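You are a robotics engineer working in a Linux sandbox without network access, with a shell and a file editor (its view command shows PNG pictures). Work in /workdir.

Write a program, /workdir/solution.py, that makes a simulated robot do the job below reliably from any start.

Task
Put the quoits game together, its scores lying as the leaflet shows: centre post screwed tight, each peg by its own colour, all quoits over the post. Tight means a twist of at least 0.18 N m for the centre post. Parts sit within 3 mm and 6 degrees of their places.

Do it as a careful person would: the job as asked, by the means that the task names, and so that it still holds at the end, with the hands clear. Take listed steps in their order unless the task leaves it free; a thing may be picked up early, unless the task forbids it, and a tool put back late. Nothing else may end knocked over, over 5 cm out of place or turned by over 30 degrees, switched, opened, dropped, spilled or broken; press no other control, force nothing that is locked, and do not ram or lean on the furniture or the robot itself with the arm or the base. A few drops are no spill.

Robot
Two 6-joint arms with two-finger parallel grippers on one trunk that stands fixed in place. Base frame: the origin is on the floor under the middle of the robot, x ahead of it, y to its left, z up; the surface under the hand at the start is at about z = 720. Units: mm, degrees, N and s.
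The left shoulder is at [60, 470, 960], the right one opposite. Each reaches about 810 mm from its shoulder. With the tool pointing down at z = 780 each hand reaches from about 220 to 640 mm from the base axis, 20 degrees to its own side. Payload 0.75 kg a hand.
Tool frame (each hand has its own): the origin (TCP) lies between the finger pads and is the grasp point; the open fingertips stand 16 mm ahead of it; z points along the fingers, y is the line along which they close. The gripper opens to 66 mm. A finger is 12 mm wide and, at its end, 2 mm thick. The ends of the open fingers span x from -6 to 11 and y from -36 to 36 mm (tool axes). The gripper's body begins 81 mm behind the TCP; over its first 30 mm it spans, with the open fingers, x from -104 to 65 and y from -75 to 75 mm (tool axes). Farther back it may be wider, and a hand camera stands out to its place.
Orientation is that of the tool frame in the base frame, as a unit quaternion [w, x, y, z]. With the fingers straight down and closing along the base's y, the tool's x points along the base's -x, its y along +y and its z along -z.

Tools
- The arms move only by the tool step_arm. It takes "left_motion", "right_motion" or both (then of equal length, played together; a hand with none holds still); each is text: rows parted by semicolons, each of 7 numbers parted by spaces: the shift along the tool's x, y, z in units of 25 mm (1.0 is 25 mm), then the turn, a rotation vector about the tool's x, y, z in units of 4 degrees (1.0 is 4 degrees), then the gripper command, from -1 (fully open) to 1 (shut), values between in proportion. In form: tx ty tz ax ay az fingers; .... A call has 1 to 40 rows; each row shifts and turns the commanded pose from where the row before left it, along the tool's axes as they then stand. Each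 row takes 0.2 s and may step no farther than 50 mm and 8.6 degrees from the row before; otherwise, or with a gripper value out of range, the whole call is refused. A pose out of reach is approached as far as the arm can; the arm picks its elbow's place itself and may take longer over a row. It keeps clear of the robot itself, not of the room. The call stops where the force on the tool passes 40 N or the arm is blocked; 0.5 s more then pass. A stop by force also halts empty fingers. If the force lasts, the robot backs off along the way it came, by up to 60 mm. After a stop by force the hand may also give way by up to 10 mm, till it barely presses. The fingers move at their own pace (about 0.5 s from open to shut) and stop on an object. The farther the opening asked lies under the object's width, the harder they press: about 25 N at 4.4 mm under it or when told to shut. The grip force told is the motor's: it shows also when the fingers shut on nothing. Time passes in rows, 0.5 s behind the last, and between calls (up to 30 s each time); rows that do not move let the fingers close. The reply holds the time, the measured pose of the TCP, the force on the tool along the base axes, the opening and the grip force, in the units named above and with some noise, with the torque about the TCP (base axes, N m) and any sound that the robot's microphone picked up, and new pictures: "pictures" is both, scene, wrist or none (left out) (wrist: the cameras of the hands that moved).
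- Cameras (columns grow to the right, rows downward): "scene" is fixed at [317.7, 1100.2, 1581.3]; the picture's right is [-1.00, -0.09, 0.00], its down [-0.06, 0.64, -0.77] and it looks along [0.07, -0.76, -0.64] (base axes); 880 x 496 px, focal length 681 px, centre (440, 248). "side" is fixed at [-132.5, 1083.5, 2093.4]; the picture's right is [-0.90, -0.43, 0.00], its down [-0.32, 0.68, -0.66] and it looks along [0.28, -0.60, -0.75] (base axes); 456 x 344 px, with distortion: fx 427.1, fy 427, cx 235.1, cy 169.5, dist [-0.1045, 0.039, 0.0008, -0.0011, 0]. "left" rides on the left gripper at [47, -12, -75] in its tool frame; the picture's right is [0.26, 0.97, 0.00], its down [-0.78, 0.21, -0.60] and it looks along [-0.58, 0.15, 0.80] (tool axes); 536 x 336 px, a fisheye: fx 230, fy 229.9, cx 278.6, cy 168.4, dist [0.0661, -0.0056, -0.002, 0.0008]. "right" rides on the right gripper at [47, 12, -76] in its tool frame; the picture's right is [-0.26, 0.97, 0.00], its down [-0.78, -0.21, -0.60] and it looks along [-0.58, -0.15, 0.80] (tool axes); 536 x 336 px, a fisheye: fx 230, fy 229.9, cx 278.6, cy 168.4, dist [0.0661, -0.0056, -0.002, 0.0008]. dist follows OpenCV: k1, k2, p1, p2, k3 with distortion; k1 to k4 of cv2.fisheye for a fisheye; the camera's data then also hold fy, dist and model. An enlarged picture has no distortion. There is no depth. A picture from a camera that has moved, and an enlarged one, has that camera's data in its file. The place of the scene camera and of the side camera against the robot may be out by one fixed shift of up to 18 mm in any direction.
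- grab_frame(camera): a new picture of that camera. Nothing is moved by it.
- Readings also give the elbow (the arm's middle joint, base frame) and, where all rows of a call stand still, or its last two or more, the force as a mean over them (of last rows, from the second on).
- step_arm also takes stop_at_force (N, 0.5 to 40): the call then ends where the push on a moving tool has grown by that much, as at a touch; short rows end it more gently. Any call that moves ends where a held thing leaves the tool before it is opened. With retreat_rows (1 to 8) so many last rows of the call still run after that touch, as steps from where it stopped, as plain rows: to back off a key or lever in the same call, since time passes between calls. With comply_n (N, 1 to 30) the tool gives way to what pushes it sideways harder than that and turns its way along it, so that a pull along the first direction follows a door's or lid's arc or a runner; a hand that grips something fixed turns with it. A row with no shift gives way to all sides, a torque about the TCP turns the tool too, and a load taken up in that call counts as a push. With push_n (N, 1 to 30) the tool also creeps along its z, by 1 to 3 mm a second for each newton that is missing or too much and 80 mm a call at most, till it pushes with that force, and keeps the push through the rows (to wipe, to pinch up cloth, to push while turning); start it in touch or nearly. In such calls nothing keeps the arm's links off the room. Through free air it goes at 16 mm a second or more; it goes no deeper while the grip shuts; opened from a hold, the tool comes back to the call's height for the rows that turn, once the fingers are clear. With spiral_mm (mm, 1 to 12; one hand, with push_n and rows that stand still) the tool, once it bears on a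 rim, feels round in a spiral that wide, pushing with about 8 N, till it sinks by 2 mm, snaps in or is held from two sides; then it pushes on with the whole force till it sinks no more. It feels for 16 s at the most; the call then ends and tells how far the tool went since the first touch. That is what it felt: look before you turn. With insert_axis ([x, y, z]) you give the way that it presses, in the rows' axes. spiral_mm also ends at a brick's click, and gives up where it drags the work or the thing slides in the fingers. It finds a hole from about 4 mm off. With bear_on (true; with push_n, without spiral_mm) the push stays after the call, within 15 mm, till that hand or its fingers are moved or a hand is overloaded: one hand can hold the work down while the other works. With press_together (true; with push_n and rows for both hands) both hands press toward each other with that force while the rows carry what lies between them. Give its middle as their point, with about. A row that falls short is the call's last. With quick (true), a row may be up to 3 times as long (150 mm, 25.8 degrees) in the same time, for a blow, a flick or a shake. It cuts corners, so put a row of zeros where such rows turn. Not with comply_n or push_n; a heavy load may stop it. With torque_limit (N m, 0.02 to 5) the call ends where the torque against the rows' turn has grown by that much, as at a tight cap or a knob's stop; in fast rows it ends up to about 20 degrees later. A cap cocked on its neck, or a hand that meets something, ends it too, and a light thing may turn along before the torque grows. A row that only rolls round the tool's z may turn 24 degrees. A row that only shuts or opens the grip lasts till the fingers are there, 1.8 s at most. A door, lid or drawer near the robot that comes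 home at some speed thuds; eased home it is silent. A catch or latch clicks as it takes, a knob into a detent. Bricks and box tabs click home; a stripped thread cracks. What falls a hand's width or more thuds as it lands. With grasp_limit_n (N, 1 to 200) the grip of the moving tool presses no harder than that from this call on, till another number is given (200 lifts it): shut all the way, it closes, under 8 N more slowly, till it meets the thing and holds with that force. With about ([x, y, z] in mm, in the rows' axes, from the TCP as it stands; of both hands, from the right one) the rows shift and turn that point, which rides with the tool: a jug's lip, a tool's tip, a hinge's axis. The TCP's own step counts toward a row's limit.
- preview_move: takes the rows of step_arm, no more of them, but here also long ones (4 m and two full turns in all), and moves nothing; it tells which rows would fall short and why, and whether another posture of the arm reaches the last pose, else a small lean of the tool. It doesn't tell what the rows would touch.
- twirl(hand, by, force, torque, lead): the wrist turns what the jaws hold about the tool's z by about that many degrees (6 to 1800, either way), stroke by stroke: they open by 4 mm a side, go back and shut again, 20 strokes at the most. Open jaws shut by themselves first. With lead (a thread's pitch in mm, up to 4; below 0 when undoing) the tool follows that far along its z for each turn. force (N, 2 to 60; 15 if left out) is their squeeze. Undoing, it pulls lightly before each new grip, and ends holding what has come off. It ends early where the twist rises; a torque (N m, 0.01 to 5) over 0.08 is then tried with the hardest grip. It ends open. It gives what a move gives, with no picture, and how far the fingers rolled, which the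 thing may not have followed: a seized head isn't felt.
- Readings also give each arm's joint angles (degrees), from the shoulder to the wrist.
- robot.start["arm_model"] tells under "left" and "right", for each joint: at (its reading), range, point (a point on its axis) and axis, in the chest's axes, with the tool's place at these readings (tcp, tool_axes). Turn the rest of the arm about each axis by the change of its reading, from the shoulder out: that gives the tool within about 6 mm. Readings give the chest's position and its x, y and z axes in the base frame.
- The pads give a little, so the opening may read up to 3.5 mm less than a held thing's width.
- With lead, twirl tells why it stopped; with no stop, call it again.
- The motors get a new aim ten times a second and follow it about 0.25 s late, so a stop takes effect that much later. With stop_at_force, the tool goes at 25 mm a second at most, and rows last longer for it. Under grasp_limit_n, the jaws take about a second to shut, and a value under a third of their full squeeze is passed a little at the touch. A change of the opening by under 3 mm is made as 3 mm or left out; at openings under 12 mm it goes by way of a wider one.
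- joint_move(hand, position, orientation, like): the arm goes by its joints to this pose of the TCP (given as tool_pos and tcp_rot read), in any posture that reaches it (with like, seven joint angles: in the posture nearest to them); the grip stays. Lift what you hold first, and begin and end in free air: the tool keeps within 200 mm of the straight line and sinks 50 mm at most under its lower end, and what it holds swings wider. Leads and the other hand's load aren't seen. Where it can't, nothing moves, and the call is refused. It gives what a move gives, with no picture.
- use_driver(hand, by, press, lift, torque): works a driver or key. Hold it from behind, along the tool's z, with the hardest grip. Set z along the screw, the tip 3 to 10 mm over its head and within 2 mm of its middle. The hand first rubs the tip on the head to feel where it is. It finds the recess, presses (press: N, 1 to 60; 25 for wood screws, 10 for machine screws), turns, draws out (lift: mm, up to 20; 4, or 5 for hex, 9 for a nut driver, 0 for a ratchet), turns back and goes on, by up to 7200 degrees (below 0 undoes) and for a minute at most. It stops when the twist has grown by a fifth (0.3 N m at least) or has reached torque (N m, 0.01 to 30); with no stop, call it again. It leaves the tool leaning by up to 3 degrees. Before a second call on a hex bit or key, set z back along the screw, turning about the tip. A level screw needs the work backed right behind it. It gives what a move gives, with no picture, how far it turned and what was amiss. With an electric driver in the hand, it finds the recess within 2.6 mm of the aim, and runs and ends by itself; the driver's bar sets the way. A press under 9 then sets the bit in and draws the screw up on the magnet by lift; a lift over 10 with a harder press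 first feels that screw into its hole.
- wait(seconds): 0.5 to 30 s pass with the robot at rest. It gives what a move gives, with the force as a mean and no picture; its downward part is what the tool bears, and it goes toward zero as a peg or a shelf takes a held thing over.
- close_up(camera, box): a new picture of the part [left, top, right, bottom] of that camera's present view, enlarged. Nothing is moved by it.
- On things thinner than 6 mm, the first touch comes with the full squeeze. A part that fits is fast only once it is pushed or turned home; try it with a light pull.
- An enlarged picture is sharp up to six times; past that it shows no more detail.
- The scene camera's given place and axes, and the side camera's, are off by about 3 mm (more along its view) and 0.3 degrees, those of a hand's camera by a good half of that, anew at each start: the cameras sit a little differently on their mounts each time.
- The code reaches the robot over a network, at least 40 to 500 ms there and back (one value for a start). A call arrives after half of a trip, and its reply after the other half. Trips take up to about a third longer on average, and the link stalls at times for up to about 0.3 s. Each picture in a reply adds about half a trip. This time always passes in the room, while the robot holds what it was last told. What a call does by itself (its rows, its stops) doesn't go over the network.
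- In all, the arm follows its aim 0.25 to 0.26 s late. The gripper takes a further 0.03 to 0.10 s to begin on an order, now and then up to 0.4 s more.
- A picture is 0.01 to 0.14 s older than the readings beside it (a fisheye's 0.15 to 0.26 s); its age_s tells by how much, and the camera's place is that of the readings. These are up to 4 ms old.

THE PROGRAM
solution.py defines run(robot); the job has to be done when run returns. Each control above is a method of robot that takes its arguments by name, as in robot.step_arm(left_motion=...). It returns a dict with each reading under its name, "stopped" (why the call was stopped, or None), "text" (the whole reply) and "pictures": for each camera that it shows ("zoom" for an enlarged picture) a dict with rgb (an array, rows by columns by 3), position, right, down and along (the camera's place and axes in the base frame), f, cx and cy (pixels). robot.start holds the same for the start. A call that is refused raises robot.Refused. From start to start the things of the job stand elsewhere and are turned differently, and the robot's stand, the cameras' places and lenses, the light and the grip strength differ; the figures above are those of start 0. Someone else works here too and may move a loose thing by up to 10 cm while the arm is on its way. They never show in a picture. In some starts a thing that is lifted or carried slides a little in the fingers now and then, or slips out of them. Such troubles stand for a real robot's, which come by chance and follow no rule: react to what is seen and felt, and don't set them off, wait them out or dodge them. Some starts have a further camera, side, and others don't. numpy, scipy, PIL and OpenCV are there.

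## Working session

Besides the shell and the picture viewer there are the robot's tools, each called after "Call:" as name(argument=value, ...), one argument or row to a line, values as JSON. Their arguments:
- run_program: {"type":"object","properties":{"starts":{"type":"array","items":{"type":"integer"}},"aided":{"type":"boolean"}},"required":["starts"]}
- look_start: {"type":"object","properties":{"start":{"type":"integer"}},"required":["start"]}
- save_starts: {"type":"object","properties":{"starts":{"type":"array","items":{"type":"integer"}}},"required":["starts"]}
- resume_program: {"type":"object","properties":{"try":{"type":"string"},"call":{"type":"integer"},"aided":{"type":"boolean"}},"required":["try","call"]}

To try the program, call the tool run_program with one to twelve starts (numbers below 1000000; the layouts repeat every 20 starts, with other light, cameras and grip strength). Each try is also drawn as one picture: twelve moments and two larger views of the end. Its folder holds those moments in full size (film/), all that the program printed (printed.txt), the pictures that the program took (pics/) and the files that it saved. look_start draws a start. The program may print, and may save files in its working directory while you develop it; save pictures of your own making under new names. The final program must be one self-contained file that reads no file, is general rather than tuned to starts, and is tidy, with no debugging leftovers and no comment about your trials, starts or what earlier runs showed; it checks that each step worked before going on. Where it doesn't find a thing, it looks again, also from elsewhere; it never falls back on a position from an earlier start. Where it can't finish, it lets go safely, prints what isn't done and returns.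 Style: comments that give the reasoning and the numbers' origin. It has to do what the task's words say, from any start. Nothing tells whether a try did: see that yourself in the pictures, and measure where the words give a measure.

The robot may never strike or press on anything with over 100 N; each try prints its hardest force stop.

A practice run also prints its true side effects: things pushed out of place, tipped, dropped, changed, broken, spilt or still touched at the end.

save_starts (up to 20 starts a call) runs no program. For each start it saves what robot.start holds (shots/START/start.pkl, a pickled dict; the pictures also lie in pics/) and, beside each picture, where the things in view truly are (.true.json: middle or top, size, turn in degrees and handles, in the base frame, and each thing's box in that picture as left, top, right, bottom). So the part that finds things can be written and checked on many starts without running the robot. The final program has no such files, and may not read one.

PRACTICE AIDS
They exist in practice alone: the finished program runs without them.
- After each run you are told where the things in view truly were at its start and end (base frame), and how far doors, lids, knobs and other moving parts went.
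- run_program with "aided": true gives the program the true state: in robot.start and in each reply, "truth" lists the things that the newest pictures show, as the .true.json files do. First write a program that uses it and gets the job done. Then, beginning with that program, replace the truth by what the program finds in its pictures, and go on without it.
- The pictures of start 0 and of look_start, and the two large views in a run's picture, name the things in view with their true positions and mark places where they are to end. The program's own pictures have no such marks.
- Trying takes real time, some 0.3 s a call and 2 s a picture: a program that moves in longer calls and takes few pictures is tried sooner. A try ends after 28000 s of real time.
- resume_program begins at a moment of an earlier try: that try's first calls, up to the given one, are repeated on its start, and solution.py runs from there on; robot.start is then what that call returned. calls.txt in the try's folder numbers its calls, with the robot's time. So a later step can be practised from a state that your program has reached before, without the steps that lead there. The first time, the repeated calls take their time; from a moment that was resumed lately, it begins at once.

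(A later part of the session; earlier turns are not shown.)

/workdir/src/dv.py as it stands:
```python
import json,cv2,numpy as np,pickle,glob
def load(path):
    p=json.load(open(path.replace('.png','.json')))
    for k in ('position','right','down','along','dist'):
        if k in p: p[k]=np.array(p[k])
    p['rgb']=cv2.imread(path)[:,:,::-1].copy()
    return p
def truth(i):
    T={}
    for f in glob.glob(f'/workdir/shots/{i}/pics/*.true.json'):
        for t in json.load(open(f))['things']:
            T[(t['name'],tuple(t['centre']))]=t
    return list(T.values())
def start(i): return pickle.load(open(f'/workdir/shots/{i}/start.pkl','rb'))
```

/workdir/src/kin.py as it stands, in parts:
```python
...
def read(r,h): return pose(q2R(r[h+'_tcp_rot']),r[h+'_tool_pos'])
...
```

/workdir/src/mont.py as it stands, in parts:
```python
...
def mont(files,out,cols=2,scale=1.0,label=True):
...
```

View /workdir/v/a.png

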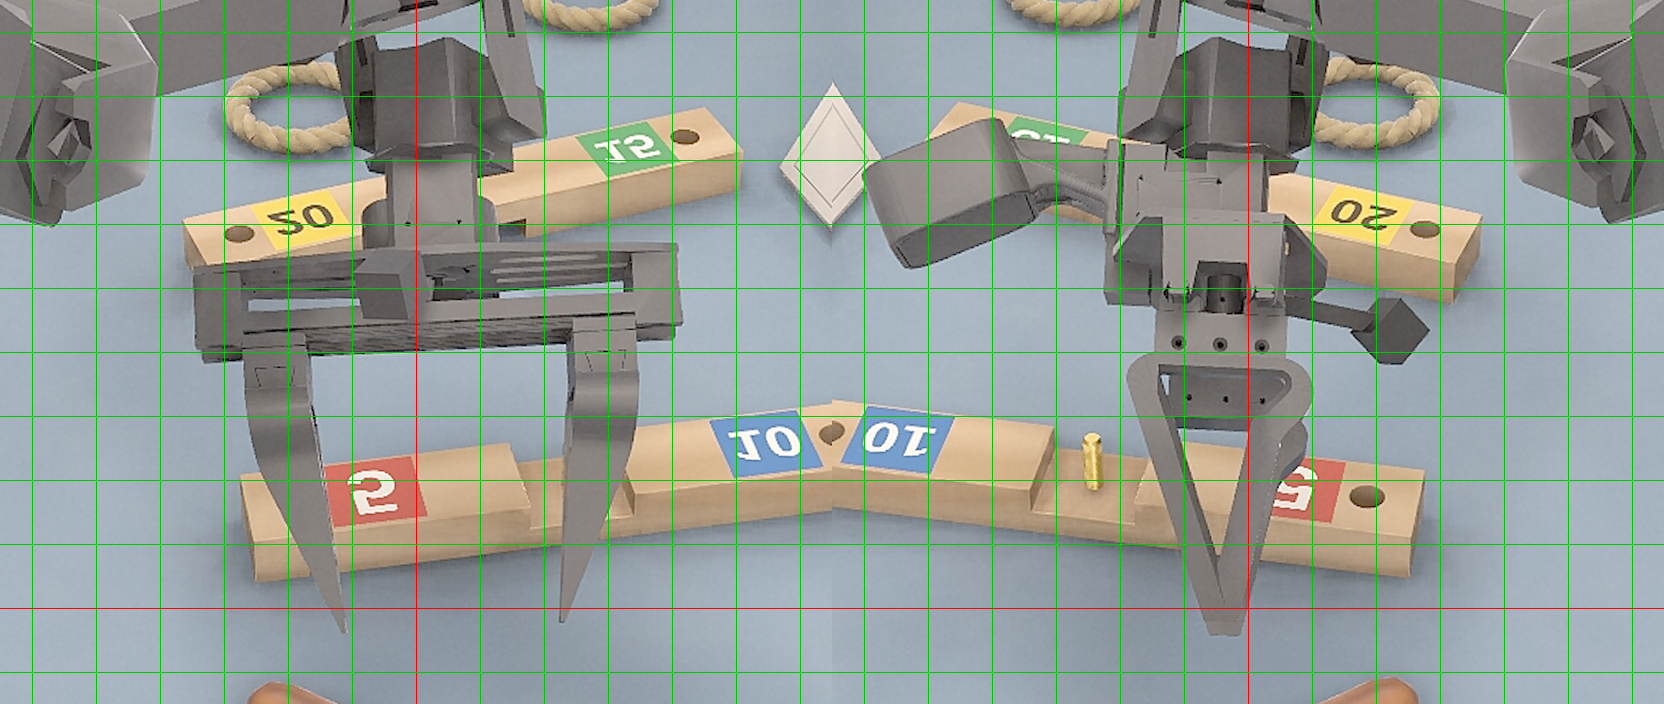

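View /workdir/v/b.png

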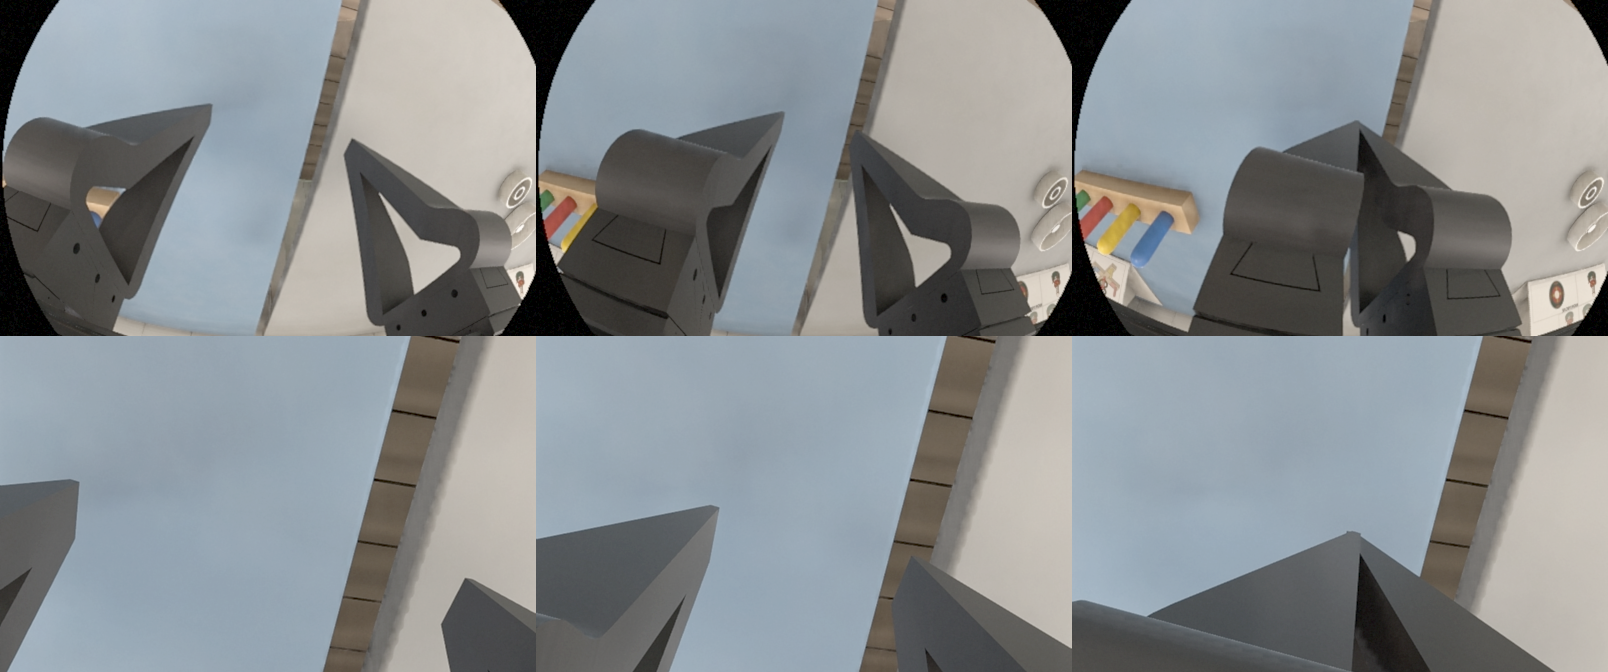

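```bash
cd /workdir; mkdir -p parts; cat > parts/p1_geometry.py <<'EOF'
import itertools

import cv2
import numpy as np
from scipy.spatial import ConvexHull
from scipy.spatial.transform import Rotation

# ---------------------------------------------------------------------------------------------
# Poses and arm kinematics. Poses are 4 x 4 matrices, lengths are mm and angles degrees.
# ---------------------------------------------------------------------------------------------

UP = np.array([0.0, 0.0, 1.0])


def rot(vector):
    return cv2.Rodrigues(np.radians(np.asarray(vector, float)))[0]


def rotvec(R):
    """Rotation vector of R. The short formula loses its axis near a half turn."""
    v = np.array([R[2, 1] - R[1, 2], R[0, 2] - R[2, 0], R[1, 0] - R[0, 1]]) / 2
    sine, cosine = np.linalg.norm(v), (np.trace(R) - 1) / 2
    if cosine < -0.9:
        return Rotation.from_matrix(R).as_rotvec(degrees=True)
    return np.degrees(v * (np.arctan2(sine, cosine) / sine if sine > 1e-9 else 1.0))


def rx(angle):
    return rot((angle, 0, 0))


def ry(angle):
    return rot((0, angle, 0))


def rz(angle):
    return rot((0, 0, angle))


def pose(R=np.eye(3), p=(0, 0, 0)):
    T = np.eye(4)
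    T[:3, :3], T[:3, 3] = R, p
    return T


def shift(x=0.0, y=0.0, z=0.0):
    return pose(p=(x, y, z))


def inv(T):
    return pose(T[:3, :3].T, -T[:3, :3].T @ T[:3, 3])


def apply(T, points):
    return np.asarray(points) @ T[:3, :3].T + T[:3, 3]


def twist(six):
    return pose(rot(six[3:]), six[:3])


def untwist(T):
    return np.concatenate([T[:3, 3], rotvec(T[:3, :3])])


def unit(v):
    return v / (np.linalg.norm(v, axis=-1, keepdims=True) + 1e-12)


def heading(v):
    return np.degrees(np.arctan2(v[1], v[0]))


def wrap(angle):
    return (angle + 180) % 360 - 180


def angle_between(a, b):
    return np.degrees(np.arccos(np.clip(unit(a) @ unit(b), -1, 1)))


def turn_onto(a, b):
    """The least rotation that takes direction a to direction b."""
    return rot(unit(np.cross(a, b)) * angle_between(a, b))


def looking_down(yaw, lean=0.0, cant=0.0):
    """Tool axes with the fingers down and the hand camera looking toward yaw. The fingers lean
    toward yaw by lean, and sideways (about the tool's x) by cant."""
    return rz(yaw) @ ry(-lean) @ np.diag([-1.0, 1.0, -1.0]) @ rx(cant)


class Kinematics:
    """Closed form for one arm: waist, shoulder, elbow and a spherical wrist, elbow up."""

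    TOOL_IN_LINK = np.array([[0, 0, 1], [0, 1, 0], [-1, 0, 0.0]])

    def __init__(self, model, chest):
        points, at = np.array(model["point"]), model["at"]
        upper = points[3] - points[1]
        self.shoulder = points[1] + chest
        self.side = np.sign(model["axis"][0][2])  # the left arm's waist and rolls count backward
        self.upper = np.linalg.norm(upper)
        self.fore = np.linalg.norm(points[5] - points[3])
        self.hand = np.linalg.norm(model["tcp"] - points[5])
        forward = rz(self.side * at[0])[:, 0]
        self.crank = np.degrees(np.arctan2(upper @ forward, upper[2])) - at[1]
        self.low, self.high = np.delete(model["range"], 2, axis=0).T  # the third joint is a dummy
        self.stretch = self.upper + self.fore

    def forward(self, q):
        waist = rz(self.side * q[0])
        fore = waist @ ry(q[1] + q[2] - 90)
        hand = fore @ rx(self.side * q[3]) @ ry(q[4]) @ rx(self.side * q[5])
        p = (self.shoulder + waist @ ry(q[1] + self.crank)[:, 2] * self.upper
             + fore[:, 0] * self.fore + hand[:, 0] * self.hand)
        return pose(hand @ self.TOOL_IN_LINK, p)

    def wrist(self, T):
        """The wrist's centre, from the shoulder."""
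        return T[:3, 3] - self.hand * T[:3, 2] - self.shoulder

    def inverse(self, T, spare=0.1):
        """Joint angles for T. A wrist beyond the arm's stretch less spare is drawn in to that."""
        w = self.wrist(T)
        d = min(np.linalg.norm(w), self.stretch - spare)
        a, b = self.upper, self.fore
        azimuth = heading(w)
        rise = np.degrees(np.arctan2(np.hypot(w[0], w[1]), w[2])
                          - np.arccos(np.clip((a * a + d * d - b * b) / (2 * a * d), -1, 1)))
        bend = np.degrees(np.arccos(np.clip((d * d - a * a - b * b) / (2 * a * b), -1, 1)))
        M = (rz(azimuth) @ ry(rise + bend - 90)).T @ T[:3, :3] @ self.TOOL_IN_LINK.T
        roll, pitch, spin = np.degrees([np.arctan2(M[1, 0], -M[2, 0]),
                                        np.arccos(np.clip(M[0, 0], -1, 1)),
                                        np.arctan2(M[0, 1], M[0, 2])])
        return np.array([self.side * azimuth, rise - self.crank, bend + self.crank,
                         self.side * roll, pitch, self.side * spin])


EOF
cat > parts/p2_shapes.py <<'EOF'
# ---------------------------------------------------------------------------------------------
# Shapes of the kit and of the gripper, measured in enlarged pictures.
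# ---------------------------------------------------------------------------------------------

BAR_HALF, BAR_WIDTH, BAR_HEIGHT = 140.0, 44.0, 24.0
NOTCH_HALF = 22.6        # the half-lap joint leaves 0.6 mm a side
STUD_TOP = 38.0          # over the table; the stud is an M8 bolt
STUD_PITCH = 1.25
HOLE_AT, HOLE_RADIUS = 118.0, 7.5
LABEL_FROM, LABEL_TO = 66.0, 106.0
POST_RADIUS, POST_LENGTH = 13.0, 103.0
PEG_RADIUS, PEG_LENGTH, TENON_RADIUS, TENON_LENGTH = 10.0, 86.0, 7.0, 15.0
RING_RADIUS, ROPE_RADIUS = 34.0, 7.0
RACK_HALF = 105.0
LEAFLET_HALF, LEAFLET_DEPTH, LEAFLET_HEIGHT = 210.0, 193.0, 265.0
FINGERTIP = 16.0         # ahead of the TCP
FULL_OPENING = 66.0
COLOURS = ("red", "blue", "green", "yellow")

# What lies on the inner side of an edge: a colour, or a step in brightness.
KINDS = ("table", "paper", "wood", "post") + COLOURS + ("lighter", "darker")
NO_EDGE = -1


class Shape:
    """Edge samples to match with pictures, and convex solids for hiding and for clearance.

    A sample lies between two faces. It is an outline where just one of them faces the camera,
    and a crease or a printed mark where both do; each case has its own kind or none."""

    def __init__(self):
        self.rows, self.solids, self.cloud = [], [], np.zeros((0, 3))

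    def add(self, points, along, normal1, normal2, inward, outline=None, crease=None, twin=(0, 0, 0)):
        """twin leads to a parallel edge that blurs into this one when the two are seen close."""
        kinds = [KINDS.index(k) if k else NO_EDGE for k in (outline, crease)]
        columns = (points, along, normal1, normal2, inward, twin, kinds)
        self.rows.append(np.hstack([np.broadcast_to(c, (len(points), np.shape(c)[-1])) for c in columns]))

    def line(self, a, b, *faces, step=4.0, **kinds):
        a, b = np.array(a, float), np.array(b, float)
        length = np.linalg.norm(b - a)
        s = np.linspace(1.5, length - 1.5, max(2, int(length / step)))  # corners are rounded by blur
        self.add(a + s[:, None] * unit(b - a), unit(b - a), *faces, **kinds)

    def hole(self, x, radius):
        a = np.linspace(0, 2 * np.pi, int(2.6 * radius), endpoint=False)
        out = np.column_stack([np.cos(a), np.sin(a), 0 * a])
        self.add(out * radius + (x, 0, BAR_HEIGHT), np.cross(UP, out), UP, UP, -out, crease="darker")

    def revolve(self, profile, kind, sides=48):
        """A surface of revolution about z; profile is (r, z) points with the solid on their left."""
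        profile = np.array(profile, float)
        half = np.pi / sides

        def ring(r, z, turn=0.0):
            a = np.arange(sides) * 2 * half + turn
            return np.column_stack([r * np.cos(a), r * np.sin(a), np.full(sides, z)])

        steps = np.diff(profile, axis=0)
        normals = unit(steps[:, ::-1] * (1, -1))
        for i, (step, normal) in enumerate(zip(steps, normals)):
            count = max(1, round(np.linalg.norm(step) / 3))
            for s in (np.arange(count) + 0.5) / count:
                self.add(ring(*profile[i] + s * step), unit(ring(*step)), ring(*normal, -half),
                         ring(*normal, half), -ring(*normal), outline=kind)
            if i:
                self.add(ring(*profile[i], half), np.cross(UP, ring(1, 0, half)), ring(*normals[i - 1], half),
                         ring(*normal, half), -unit(ring(*normals[i - 1] + normal, half)), outline=kind)

    def solid(self, corners, spacing=12.0):
        """Adds the convex hull of the corners, and points on its faces at about that spacing."""
        corners = np.array(corners, float)
        hull = ConvexHull(corners)
        self.solids.append(np.unique(hull.equations.round(6), axis=0))
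        points = []
        for a, b, c in corners[hull.simplices]:
            n = int(max(np.linalg.norm(d) for d in (a - b, b - c, c - a)) * 2 / spacing) + 1
            i, j = np.array([(i, j) for i in range(n + 1) for j in range(n + 1 - i)]).T / n
            points.append(a + i[:, None] * (b - a) + j[:, None] * (c - a))
        points = np.vstack(points)
        points = points[np.unique(np.floor(points / spacing), axis=0, return_index=True)[1]]
        self.cloud = np.vstack([self.cloud, corners, points])

    def box(self, xs, ys, zs, **options):
        self.solid(list(itertools.product(xs, ys, zs)), **options)

    def drum(self, radius, z0, z1):
        a = np.arange(12) * np.pi / 6
        r = radius * 1.02  # a twelve-sided prism that straddles the circle
        self.solid([(r * np.cos(t), r * np.sin(t), z) for t in a for z in (z0, z1)])

    def done(self):
        self.samples = np.vstack(self.rows) if self.rows else np.zeros((0, 20))
        self.middle = (self.cloud.min(0) + self.cloud.max(0)) / 2
        self.size = np.linalg.norm(self.cloud - self.middle, axis=1).max()
        return self

    def edges(self, eye):
        """The edges seen from eye: points, tangents, inward directions, twins and kinds."""
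        s = self.samples
        view = eye - s[:, :3]
        front1, front2 = (s[:, 6:9] * view).sum(1) > 0, (s[:, 9:12] * view).sum(1) > 0
        kinds = np.where(front1 & front2, s[:, 19], np.where(front1 | front2, s[:, 18], NO_EDGE)).astype(int)
        keep = kinds != NO_EDGE
        s, view = s[keep], view[keep]
        across = unit(np.cross(s[:, 3:6], view))
        across *= np.where((across * s[:, 12:15]).sum(1) < 0, -1, 1)[:, None]
        return s[:, :3], s[:, 3:6], across, s[:, 15:18] * front2[keep, None], kinds[keep]


def plank(shape, half, top_spans, foot_spans):
    """Outline of a wooden plank lying on z = 0, its long edges only within the given spans."""
    y, z = BAR_WIDTH / 2, BAR_HEIGHT
    for sign in (-1, 1):
        side, end = np.array([0.0, sign, 0]), np.array([sign, 0.0, 0])
        tops = [((a, sign * y), (b, sign * y), side) for a, b in top_spans]
        feet = [((a, sign * y), (b, sign * y), side) for a, b in foot_spans]
        tip = [((sign * half, -y), (sign * half, y), end)]
        for a, b, face in tops + tip:
            shape.line((*a, z), (*b, z), UP, face, -face, outline="wood", crease="lighter", twin=-z * UP)
        for a, b, face in feet + tip:
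            shape.line((*a, 0), (*b, 0), -UP, face, UP, outline="wood", twin=z * UP)


def bar_shape(lower, colours):
    """A cross bar along x, with colours[0] on its -x arm. The lower one is notched from above."""
    shape, y, z = Shape(), BAR_WIDTH / 2, BAR_HEIGHT
    inner = [(-LABEL_FROM, -NOTCH_HALF), (NOTCH_HALF, LABEL_FROM)] if lower else [(-LABEL_FROM, LABEL_FROM)]
    arms = [(-BAR_HALF, -NOTCH_HALF), (NOTCH_HALF, BAR_HALF)]
    # Beside a label only 2 mm of wood show, too little for a clean edge.
    plank(shape, BAR_HALF, inner + [(-BAR_HALF, -LABEL_TO), (LABEL_TO, BAR_HALF)], arms)
    for sign, colour, arm in zip((-1, 1), colours, arms):
        out = np.array([sign, 0.0, 0])
        shape.hole(sign * HOLE_AT, HOLE_RADIUS)
        for x, inward in ((LABEL_FROM, out), (LABEL_TO, -out)):
            shape.line((sign * x, 2 - y, z), (sign * x, y - 2, z), UP, UP, inward, crease=colour, step=2.5)
        shape.box(arm, (-y, y), (0, z))
    if lower:
        shape.box((-NOTCH_HALF, NOTCH_HALF), (-y, y), (0, z / 2))
        shape.drum(4, z / 2, STUD_TOP)
    else:
        shape.box((-NOTCH_HALF, NOTCH_HALF), (-y, y), (z / 2, z))
        shape.hole(0, 4.8)
    return shape.done()


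def rack_shape():
    shape, span = Shape(), [(-RACK_HALF, RACK_HALF)]
    plank(shape, RACK_HALF, span, span)
    shape.box(span[0], (-BAR_WIDTH / 2, BAR_WIDTH / 2), (0, BAR_HEIGHT))
    return shape.done()


def dome(radius, top):
    a = np.radians([0, 22, 45, 68, 90])
    return list(zip(radius * np.cos(a), top - radius + radius * np.sin(a)))


def post_shape():
    """z runs from the flat end, which has the nut, to the dome."""
    shape = Shape()
    shape.revolve([(0, 0), (POST_RADIUS, 0)] + dome(POST_RADIUS, POST_LENGTH), "post")
    shape.drum(POST_RADIUS, 0, POST_LENGTH)
    return shape.done()


def peg_shape(colour):
    """z runs from the tenon's end to the dome."""
    shape = Shape()
    shape.revolve([(0, TENON_LENGTH), (PEG_RADIUS, TENON_LENGTH)] + dome(PEG_RADIUS, PEG_LENGTH), colour)
    shape.drum(PEG_RADIUS, TENON_LENGTH, PEG_LENGTH)
    shape.drum(TENON_RADIUS, 0, TENON_LENGTH)
    return shape.done()


def ring_shape():
    """A quoit about z, centred. The twisted strands show a mean outline 0.6 mm within their crests."""
    shape, a, r = Shape(), np.radians(np.arange(0, 391, 30)), ROPE_RADIUS - 0.6
    shape.revolve(list(zip(RING_RADIUS + r * np.cos(a), r * np.sin(a))), "wood")
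    shape.drum(RING_RADIUS + ROPE_RADIUS, -ROPE_RADIUS, ROPE_RADIUS)
    return shape.done()


def leaflet_shape():
    """The origin is the middle of the sheet's lower edge; the sheet leans back along +x."""
    shape, top = Shape(), np.array([LEAFLET_DEPTH, 0, LEAFLET_HEIGHT])
    face, side = unit(np.cross(top, (0, 1, 0))), np.array([0.0, LEAFLET_HALF, 0])
    shape.line(-side, side, face, face, top, crease="paper", step=8)
    for end in (-side, side):
        shape.line(end, end + 0.5 * top, face, face, -end, crease="paper", step=8)
    shape.solid([end + p for end in (-side, side) for p in (0 * top, top, top * (1, 0, 0))], spacing=60)
    return shape.done()


# A finger is a wedge. At its tip and then per mm back from it: its -x side, its +x side, and its
# inner and outer faces (counted outward from half the opening).
FINGER_AT_TIP = np.array([-5.0, 5.0, 0.0, 1.3])
FINGER_SLOPES = np.array([-0.27, 0.27, 0.06, 0.36])


def gripper_shape(opening):
    """The gripper in its tool frame. Only the finger ends have edges: they locate the camera."""
    shape = Shape()
    for sign in (-1, 1):
        def corners(back):
            x0, x1, inner, outer = FINGER_AT_TIP + back * FINGER_SLOPES
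            return np.array([(x, sign * (opening / 2 + y), FINGERTIP - back) for x in (x0, x1) for y in (inner, outer)])

        tip, mid, out = corners(0), corners(30), np.array([0.0, sign, 0])
        facing = np.array([1.0, 0, -1])  # toward the camera
        shape.line(tip[3], corners(22)[3], facing, facing, (-1, -sign, 0), crease="darker", step=1.5)
        shape.line(tip[0], tip[2], facing, facing, out - UP, crease="darker", step=1.2)
        shape.line(tip[0], mid[0], facing, facing, out + (1, 0, 0), crease="darker", step=1.5)
        shape.solid(np.vstack([tip, corners(62)]), spacing=8)
        shape.box((-29, 29), sign * (opening / 2 + np.array([3, 26])), (-81, -46))
    shape.box((-38, 34), (-76, 76), (-115, -81), spacing=14)     # rails
    shape.box((30, 65), (-24, 24), (-90, -63), spacing=14)       # hand camera, on either side
    shape.box((-115, -38), (-24, 24), (-147, -95), spacing=20)   # bracket opposite the camera
    shape.box((-36, 36), (-36, 36), (-235, -115), spacing=24)    # wrist
    return shape.done()


EOF
cat > parts/p3_vision.py <<'EOF'
# ---------------------------------------------------------------------------------------------
# Reading a hand camera's picture.
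# ---------------------------------------------------------------------------------------------

def ramp(value, zero, one):
    return np.clip((value - zero) / (one - zero), 0, 1)


def sample(image, pixels):
    """Bilinear look-up at any array of pixels; zero outside the picture."""
    flat = pixels.reshape(-1, 2).astype(np.float32)
    rows = -(-len(flat) // 4096)  # cv2.remap takes at most 32767 a side
    grid = np.resize(flat, (rows, min(len(flat), 4096), 2))
    values = cv2.remap(image, grid, None, cv2.INTER_LINEAR, borderMode=cv2.BORDER_CONSTANT)
    return values.reshape(-1, *image.shape[2:])[:len(flat)].reshape(pixels.shape[:-1] + image.shape[2:])


def blocked(eye, points, planes, margin):
    """Which sight lines from eye to the points pass through a convex solid grown by margin."""
    start = planes[:, :3] @ eye + planes[:, 3] - margin
    rate = (points - eye) @ planes[:, :3].T
    crossing = -start / np.where(abs(rate) < 1e-9, 1e-9, rate)
    enter = np.where(rate < 0, crossing, 0).max(1)
    leave = np.where(rate >= 0, crossing, 1).min(1)
    return np.maximum(enter, 0) < np.minimum(leave, 1)


def camera_pose(data):
    u, _, v = np.linalg.svd(np.column_stack([data["right"], data["down"], data["along"]]))
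    return pose(u @ v, data["position"])


class Picture:
    """One picture, with a map for each colour of the kit and a map of where it shows the room."""

    TABLE_TINT = np.array([-0.14, 0.08])  # log(R/G), log(B/G) of the table under neutral light

    def __init__(self, data):
        self.focal = np.array([data["f"], data.get("fy", data["f"])])
        self.centre = np.array([data["cx"], data["cy"]]) - 0.5
        self.fisheye = data["dist"] if data.get("model") == "fisheye" else None
        self.image = cv2.GaussianBlur(data["rgb"].astype(np.float32), (0, 0), 0.8)
        self.clear = np.ones(self.image.shape[:2], np.float32)

    def project(self, points):
        z = points[..., 2]
        if self.fisheye is None:
            gain = 1 / np.maximum(z, 1e-3)
        else:
            r = np.hypot(points[..., 0], points[..., 1]) + 1e-9
            angle = np.arctan2(r, z)
            a2, k = np.minimum(angle ** 2, 2.0), self.fisheye
            gain = angle * (1 + a2 * (k[0] + a2 * (k[1] + a2 * (k[2] + a2 * k[3])))) / r
        return points[..., :2] * gain[..., None] * self.focal + self.centre

    def rays(self, pixels):
        flat = (pixels - self.centre) / self.focal
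        if self.fisheye is None:
            return unit(np.concatenate([flat, np.ones_like(flat[..., :1])], -1))
        angles = np.linspace(0, 1.4, 200)
        radii = (self.project(np.column_stack([np.sin(angles), 0 * angles, np.cos(angles)]))[:, 0]
                 - self.centre[0]) / self.focal[0]
        angle = np.interp(np.linalg.norm(flat, axis=-1, keepdims=True), radii, angles)
        return np.concatenate([unit(flat) * np.sin(angle), np.cos(angle)], -1)

    def mask(self, tool, fingers):
        """Marks the fingers (tool: their frame in the camera's) and the lens's black rim."""
        height, width = self.clear.shape
        grid = np.stack(np.meshgrid(np.arange(1.5, width, 4), np.arange(1.5, height, 4)), -1)
        rays = self.rays(grid).reshape(-1, 3)
        hidden = rays[:, 2] < np.cos(np.radians(62))
        for planes in fingers:
            hidden |= blocked(inv(tool)[:3, 3], apply(inv(tool), rays * 200), planes, 0.8)
        small = (~hidden).reshape(grid.shape[:2]).astype(np.float32)
        self.clear = cv2.erode(cv2.resize(small, (width, height)), np.ones((3, 3)), borderValue=0)

    def classify(self, tint):
        """Makes the colour maps and returns the table's tint, from which they all are counted:
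        that takes out the camera's colour cast. The limits lie midway between the kit's colours."""
        logs = np.log(cv2.GaussianBlur(self.image, (0, 0), 0.7) + 6)
        chroma = logs[..., [0, 2]] - logs[..., [1]]
        light = self.image.max(2)
        some = chroma[::4, ::4][(self.clear[::4, ::4] > 0.9) & (light[::4, ::4] > 60)]
        for _ in range(5):
            near = some[np.linalg.norm(some - tint, axis=1) < 0.11]
            if len(near) > 300:
                tint = np.clip(np.median(near, axis=0), self.TABLE_TINT - 0.14, self.TABLE_TINT + 0.14)
        a, b = np.moveaxis(chroma - tint, 2, 0)
        warm = ramp(a - b, 0.44, 0.60)
        maps = {
            "table": ramp(np.hypot(a, b), 0.19, 0.11) * ramp(light, 35, 55),
            "paper": ramp(a - b, 0.12, 0.22) * ramp(a - b, 0.62, 0.5) * ramp(light, 85, 115),
            "wood": warm * ramp(a, 0.05, 0.15) * ramp(a, 0.75, 0.6) * ramp(b, -0.95, -0.75),
            "post": warm * ramp(a, 0.40, 0.50) * ramp(a, 1.0, 0.85) * ramp(b, -0.9, -0.75),
            "red": ramp(a, 0.60, 0.76),
            "blue": ramp(b - a, 0.22, 0.36),
            "green": ramp(a, -0.1, -0.22) * ramp(b, -0.2, -0.35),
            "yellow": ramp(b + 0.6 * a, -0.42, -0.54) * ramp(a, -0.1, 0.05),
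        }
        self.maps = [maps[kind].astype(np.float32) for kind in KINDS[:-2]]
        self.grey = self.image.mean(2) + 4
        return tint

    def contrast(self, kind, inside, outside):
        """How well pairs of pixels show an edge of that kind between them, from 0 to 1."""
        if kind < len(self.maps):
            return sample(self.maps[kind], inside) * (1 - sample(self.maps[kind], outside))
        ratio = (sample(self.grey, inside) + 1) / (sample(self.grey, outside) + 1)
        return ramp(ratio, 1.04, 1.16) if KINDS[kind] == "lighter" else ramp(ratio, 0.85, 0.65)

    def agreement(self, shape, M, moves, gap):
        """How well the shape at M (in the camera's frame), shifted by each of the moves, lies on
        its colours, tested gap mm to both sides of its edges. Each colour counts alike, so that
        the labels tell the bars' ends apart. Hidden edges count as a quarter."""
        points, _, across, _, kinds = shape.edges(inv(M)[:3, 3])
        total, groups = np.zeros(len(moves)), [k for k in set(kinds) if k < len(self.maps)]
        for kind in groups:
            chosen = np.flatnonzero(kinds == kind)
            chosen = chosen[::len(chosen) // 40 + 1]
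            inside, outside = (self.project(apply(M, points[chosen] + d * across[chosen]) + moves[:, None])
                               for d in (gap, -gap))
            known = sample(self.clear, inside) * sample(self.clear, outside)
            total += (known * self.contrast(kind, inside, outside) + (1 - known) * 0.25).mean(1)
        return total / max(len(groups), 1)

    def trace(self, shape, M, reach, visible):
        """Seeks each edge of the shape at M up to reach pixels to its sides. Returns the number of
        samples in view and, for those found: point, pixel, normal in the picture and kind."""
        points, along, across, twins, kinds = shape.edges(inv(M)[:3, 3])
        pixels = self.project(apply(M, points))
        tangent = unit(self.project(apply(M, points + 0.3 * along)) - pixels)
        normal = tangent[:, ::-1] * (1, -1)
        normal *= np.sign(((self.project(apply(M, points + 0.3 * across)) - pixels) * normal).sum(1))[:, None]
        apart = abs(((self.project(apply(M, points + twins)) - pixels) * normal).sum(1))
        keep = ((apart == 0) | (apart > 3.5)) & visible(points, pixels)
        if not keep.any():
            return 0, points[keep], pixels[keep], normal[keep], kinds[keep]
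        points, pixels, tangent, normal, kinds = (v[keep] for v in (points, pixels, tangent, normal, kinds))
        steps = np.arange(-reach - 1, reach + 1.01, 0.5)
        across_edge = pixels[:, None] + steps[:, None] * normal[:, None]
        profile = sum(sample(self.image, across_edge + d * tangent[:, None]) for d in (-1, 0, 1)) / 3
        slope = np.linalg.norm(profile[:, 2:] - profile[:, :-2], axis=2)
        before, here, after = slope[:, :-2], slope[:, 1:-1], slope[:, 2:]
        merit = here * (here >= before) * (here > after) * (here > 5) * np.exp(-0.5 * (steps[2:-2] / (reach + 1)) ** 2)
        for kind in set(kinds):  # 2.5 px from an edge even a soft lens shows the true colour
            rows = kinds == kind
            at, side = across_edge[rows, 2:-2], 2.5 * normal[rows, None]
            merit[rows] *= ramp(self.contrast(kind, at + side, at - side), 0.2, 0.6)
        best = np.arange(len(merit)), merit.argmax(1)
        bend = np.minimum(before[best] - 2 * here[best] + after[best], -1e-6)
        offset = steps[2:-2][best[1]] + 0.25 * (before[best] - after[best]) / bend
        found = merit[best] > 0
        return len(points), points[found], (pixels + offset[:, None] * normal)[found], normal[found], kinds[found]

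    def fit(self, shape, M, spread, visible, reaches):
        """Refines the pose M, known with the covariance spread, on the picture's edges.

        Each kind of edge may be displaced as a whole (blur and glare do that). A sample is taken
        to be good to 0.7 px, several times its noise, as neighbours share their errors. Returns
        the pose, the normal equations (H, g) of the picture alone for a twist of that pose, the
        number of samples that fit, and the number in view; or None."""
        guess, bias = M, np.zeros(len(KINDS))
        prior = np.zeros((6 + len(KINDS),) * 2)
        prior[:6, :6], prior[6:, 6:] = np.linalg.inv(spread), np.eye(len(KINDS)) / 0.35 ** 2
        nudges = [twist(0.01 * e) for e in np.eye(6)]
        for reach in reaches:
            in_view, points, pixels, normal, kinds = self.trace(shape, M, reach, visible)
            if len(points) < 12:
                return None
            for limit in np.maximum(0.6, reach / np.array([2.0, 3.0, 4.0])):
                base, *moved = [((self.project(apply(T, points)) - pixels) * normal).sum(1)
                                for T in [M] + [M @ nudge for nudge in nudges]]
                J = np.column_stack([(m - base) / 0.01 for m in moved] + [np.eye(len(KINDS))[kinds]])
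                miss = base + bias[kinds]
                weight = 1 / (1 + (miss / limit) ** 2) ** 2 / 0.7 ** 2
                H, g = J.T @ (J * weight[:, None]), J.T @ (weight * miss)
                step = -np.linalg.solve(H + prior, g + prior @ np.concatenate([untwist(inv(guess) @ M), bias]))
                M, bias = M @ twist(step[:6]), bias + step[6:]
        g = g + H @ step
        mix = H[:6, 6:] @ np.linalg.inv(H[6:, 6:] + prior[6:, 6:])
        return (M, H[:6, :6] - mix @ H[6:, :6], g[:6] - mix @ (g[6:] + prior[6:, 6:] @ bias),
                int((abs(miss) < 1.0).sum()), in_view)

    def blobs(self, kind, least=12):
        """Rays to the middles of the patches of one colour, the largest first."""
        patches = ((self.maps[KINDS.index(kind)] * self.clear) > 0.5).astype(np.uint8)
        patches = cv2.morphologyEx(patches, cv2.MORPH_OPEN, np.ones((3, 3)))
        _, _, stats, middles = cv2.connectedComponentsWithStats(patches)
        order = [i for i in np.argsort(-stats[:, cv2.CC_STAT_AREA]) if i and stats[i, cv2.CC_STAT_AREA] >= least]
        return self.rays(middles[order])


EOF
cat > src/core.py <<'EOF'
import glob
exec(''.join(open(f).read() for f in sorted(glob.glob('/workdir/parts/p*.py'))))
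np.set_printoptions(precision=2,suppress=True,linewidth=200)
PAL=dict(table=(170,130,90),paper=(255,255,255),wood=(90,170,230),post=(20,60,130),red=(0,0,255),blue=(255,0,0),green=(0,170,0),yellow=(0,255,255))
def classimg(p):
    o=np.zeros(p.image.shape,'f4')
    for k,m in zip(KINDS,p.maps): o=o*(1-m[...,None])+m[...,None]*np.array(PAL[k])
    return (o*(0.25+0.75*p.clear[...,None])).astype('u1')
def readT(r,h): return pose(Rotation.from_quat(np.roll(r[h+'_tcp_rot'],-1)).as_matrix(),r[h+'_tool_pos'])
EOF
cat > /tmp/r.py <<'EOF'
import sys,time; sys.path.insert(0,'/workdir/src')
from dv import *; from core import *; from mont import mont
G=gripper_shape(66); ims=[]; print(len(G.cloud))
for st in range(20):
    s=start(st); h='left' if st%3 else 'right'; d=s['pictures'][h]
    t=time.time(); p=Picture(d); p.mask(inv(camera_pose(d))@readT(s,h),G.solids[:4]); tint=p.classify(Picture.TABLE_TINT); t=time.time()-t
    ims.append(classimg(p))
print(t)
mont(ims,'v/a.png',4,.8)
EOF
python3 /tmp/r.py
```

```text
738
0.05000615119934082
```

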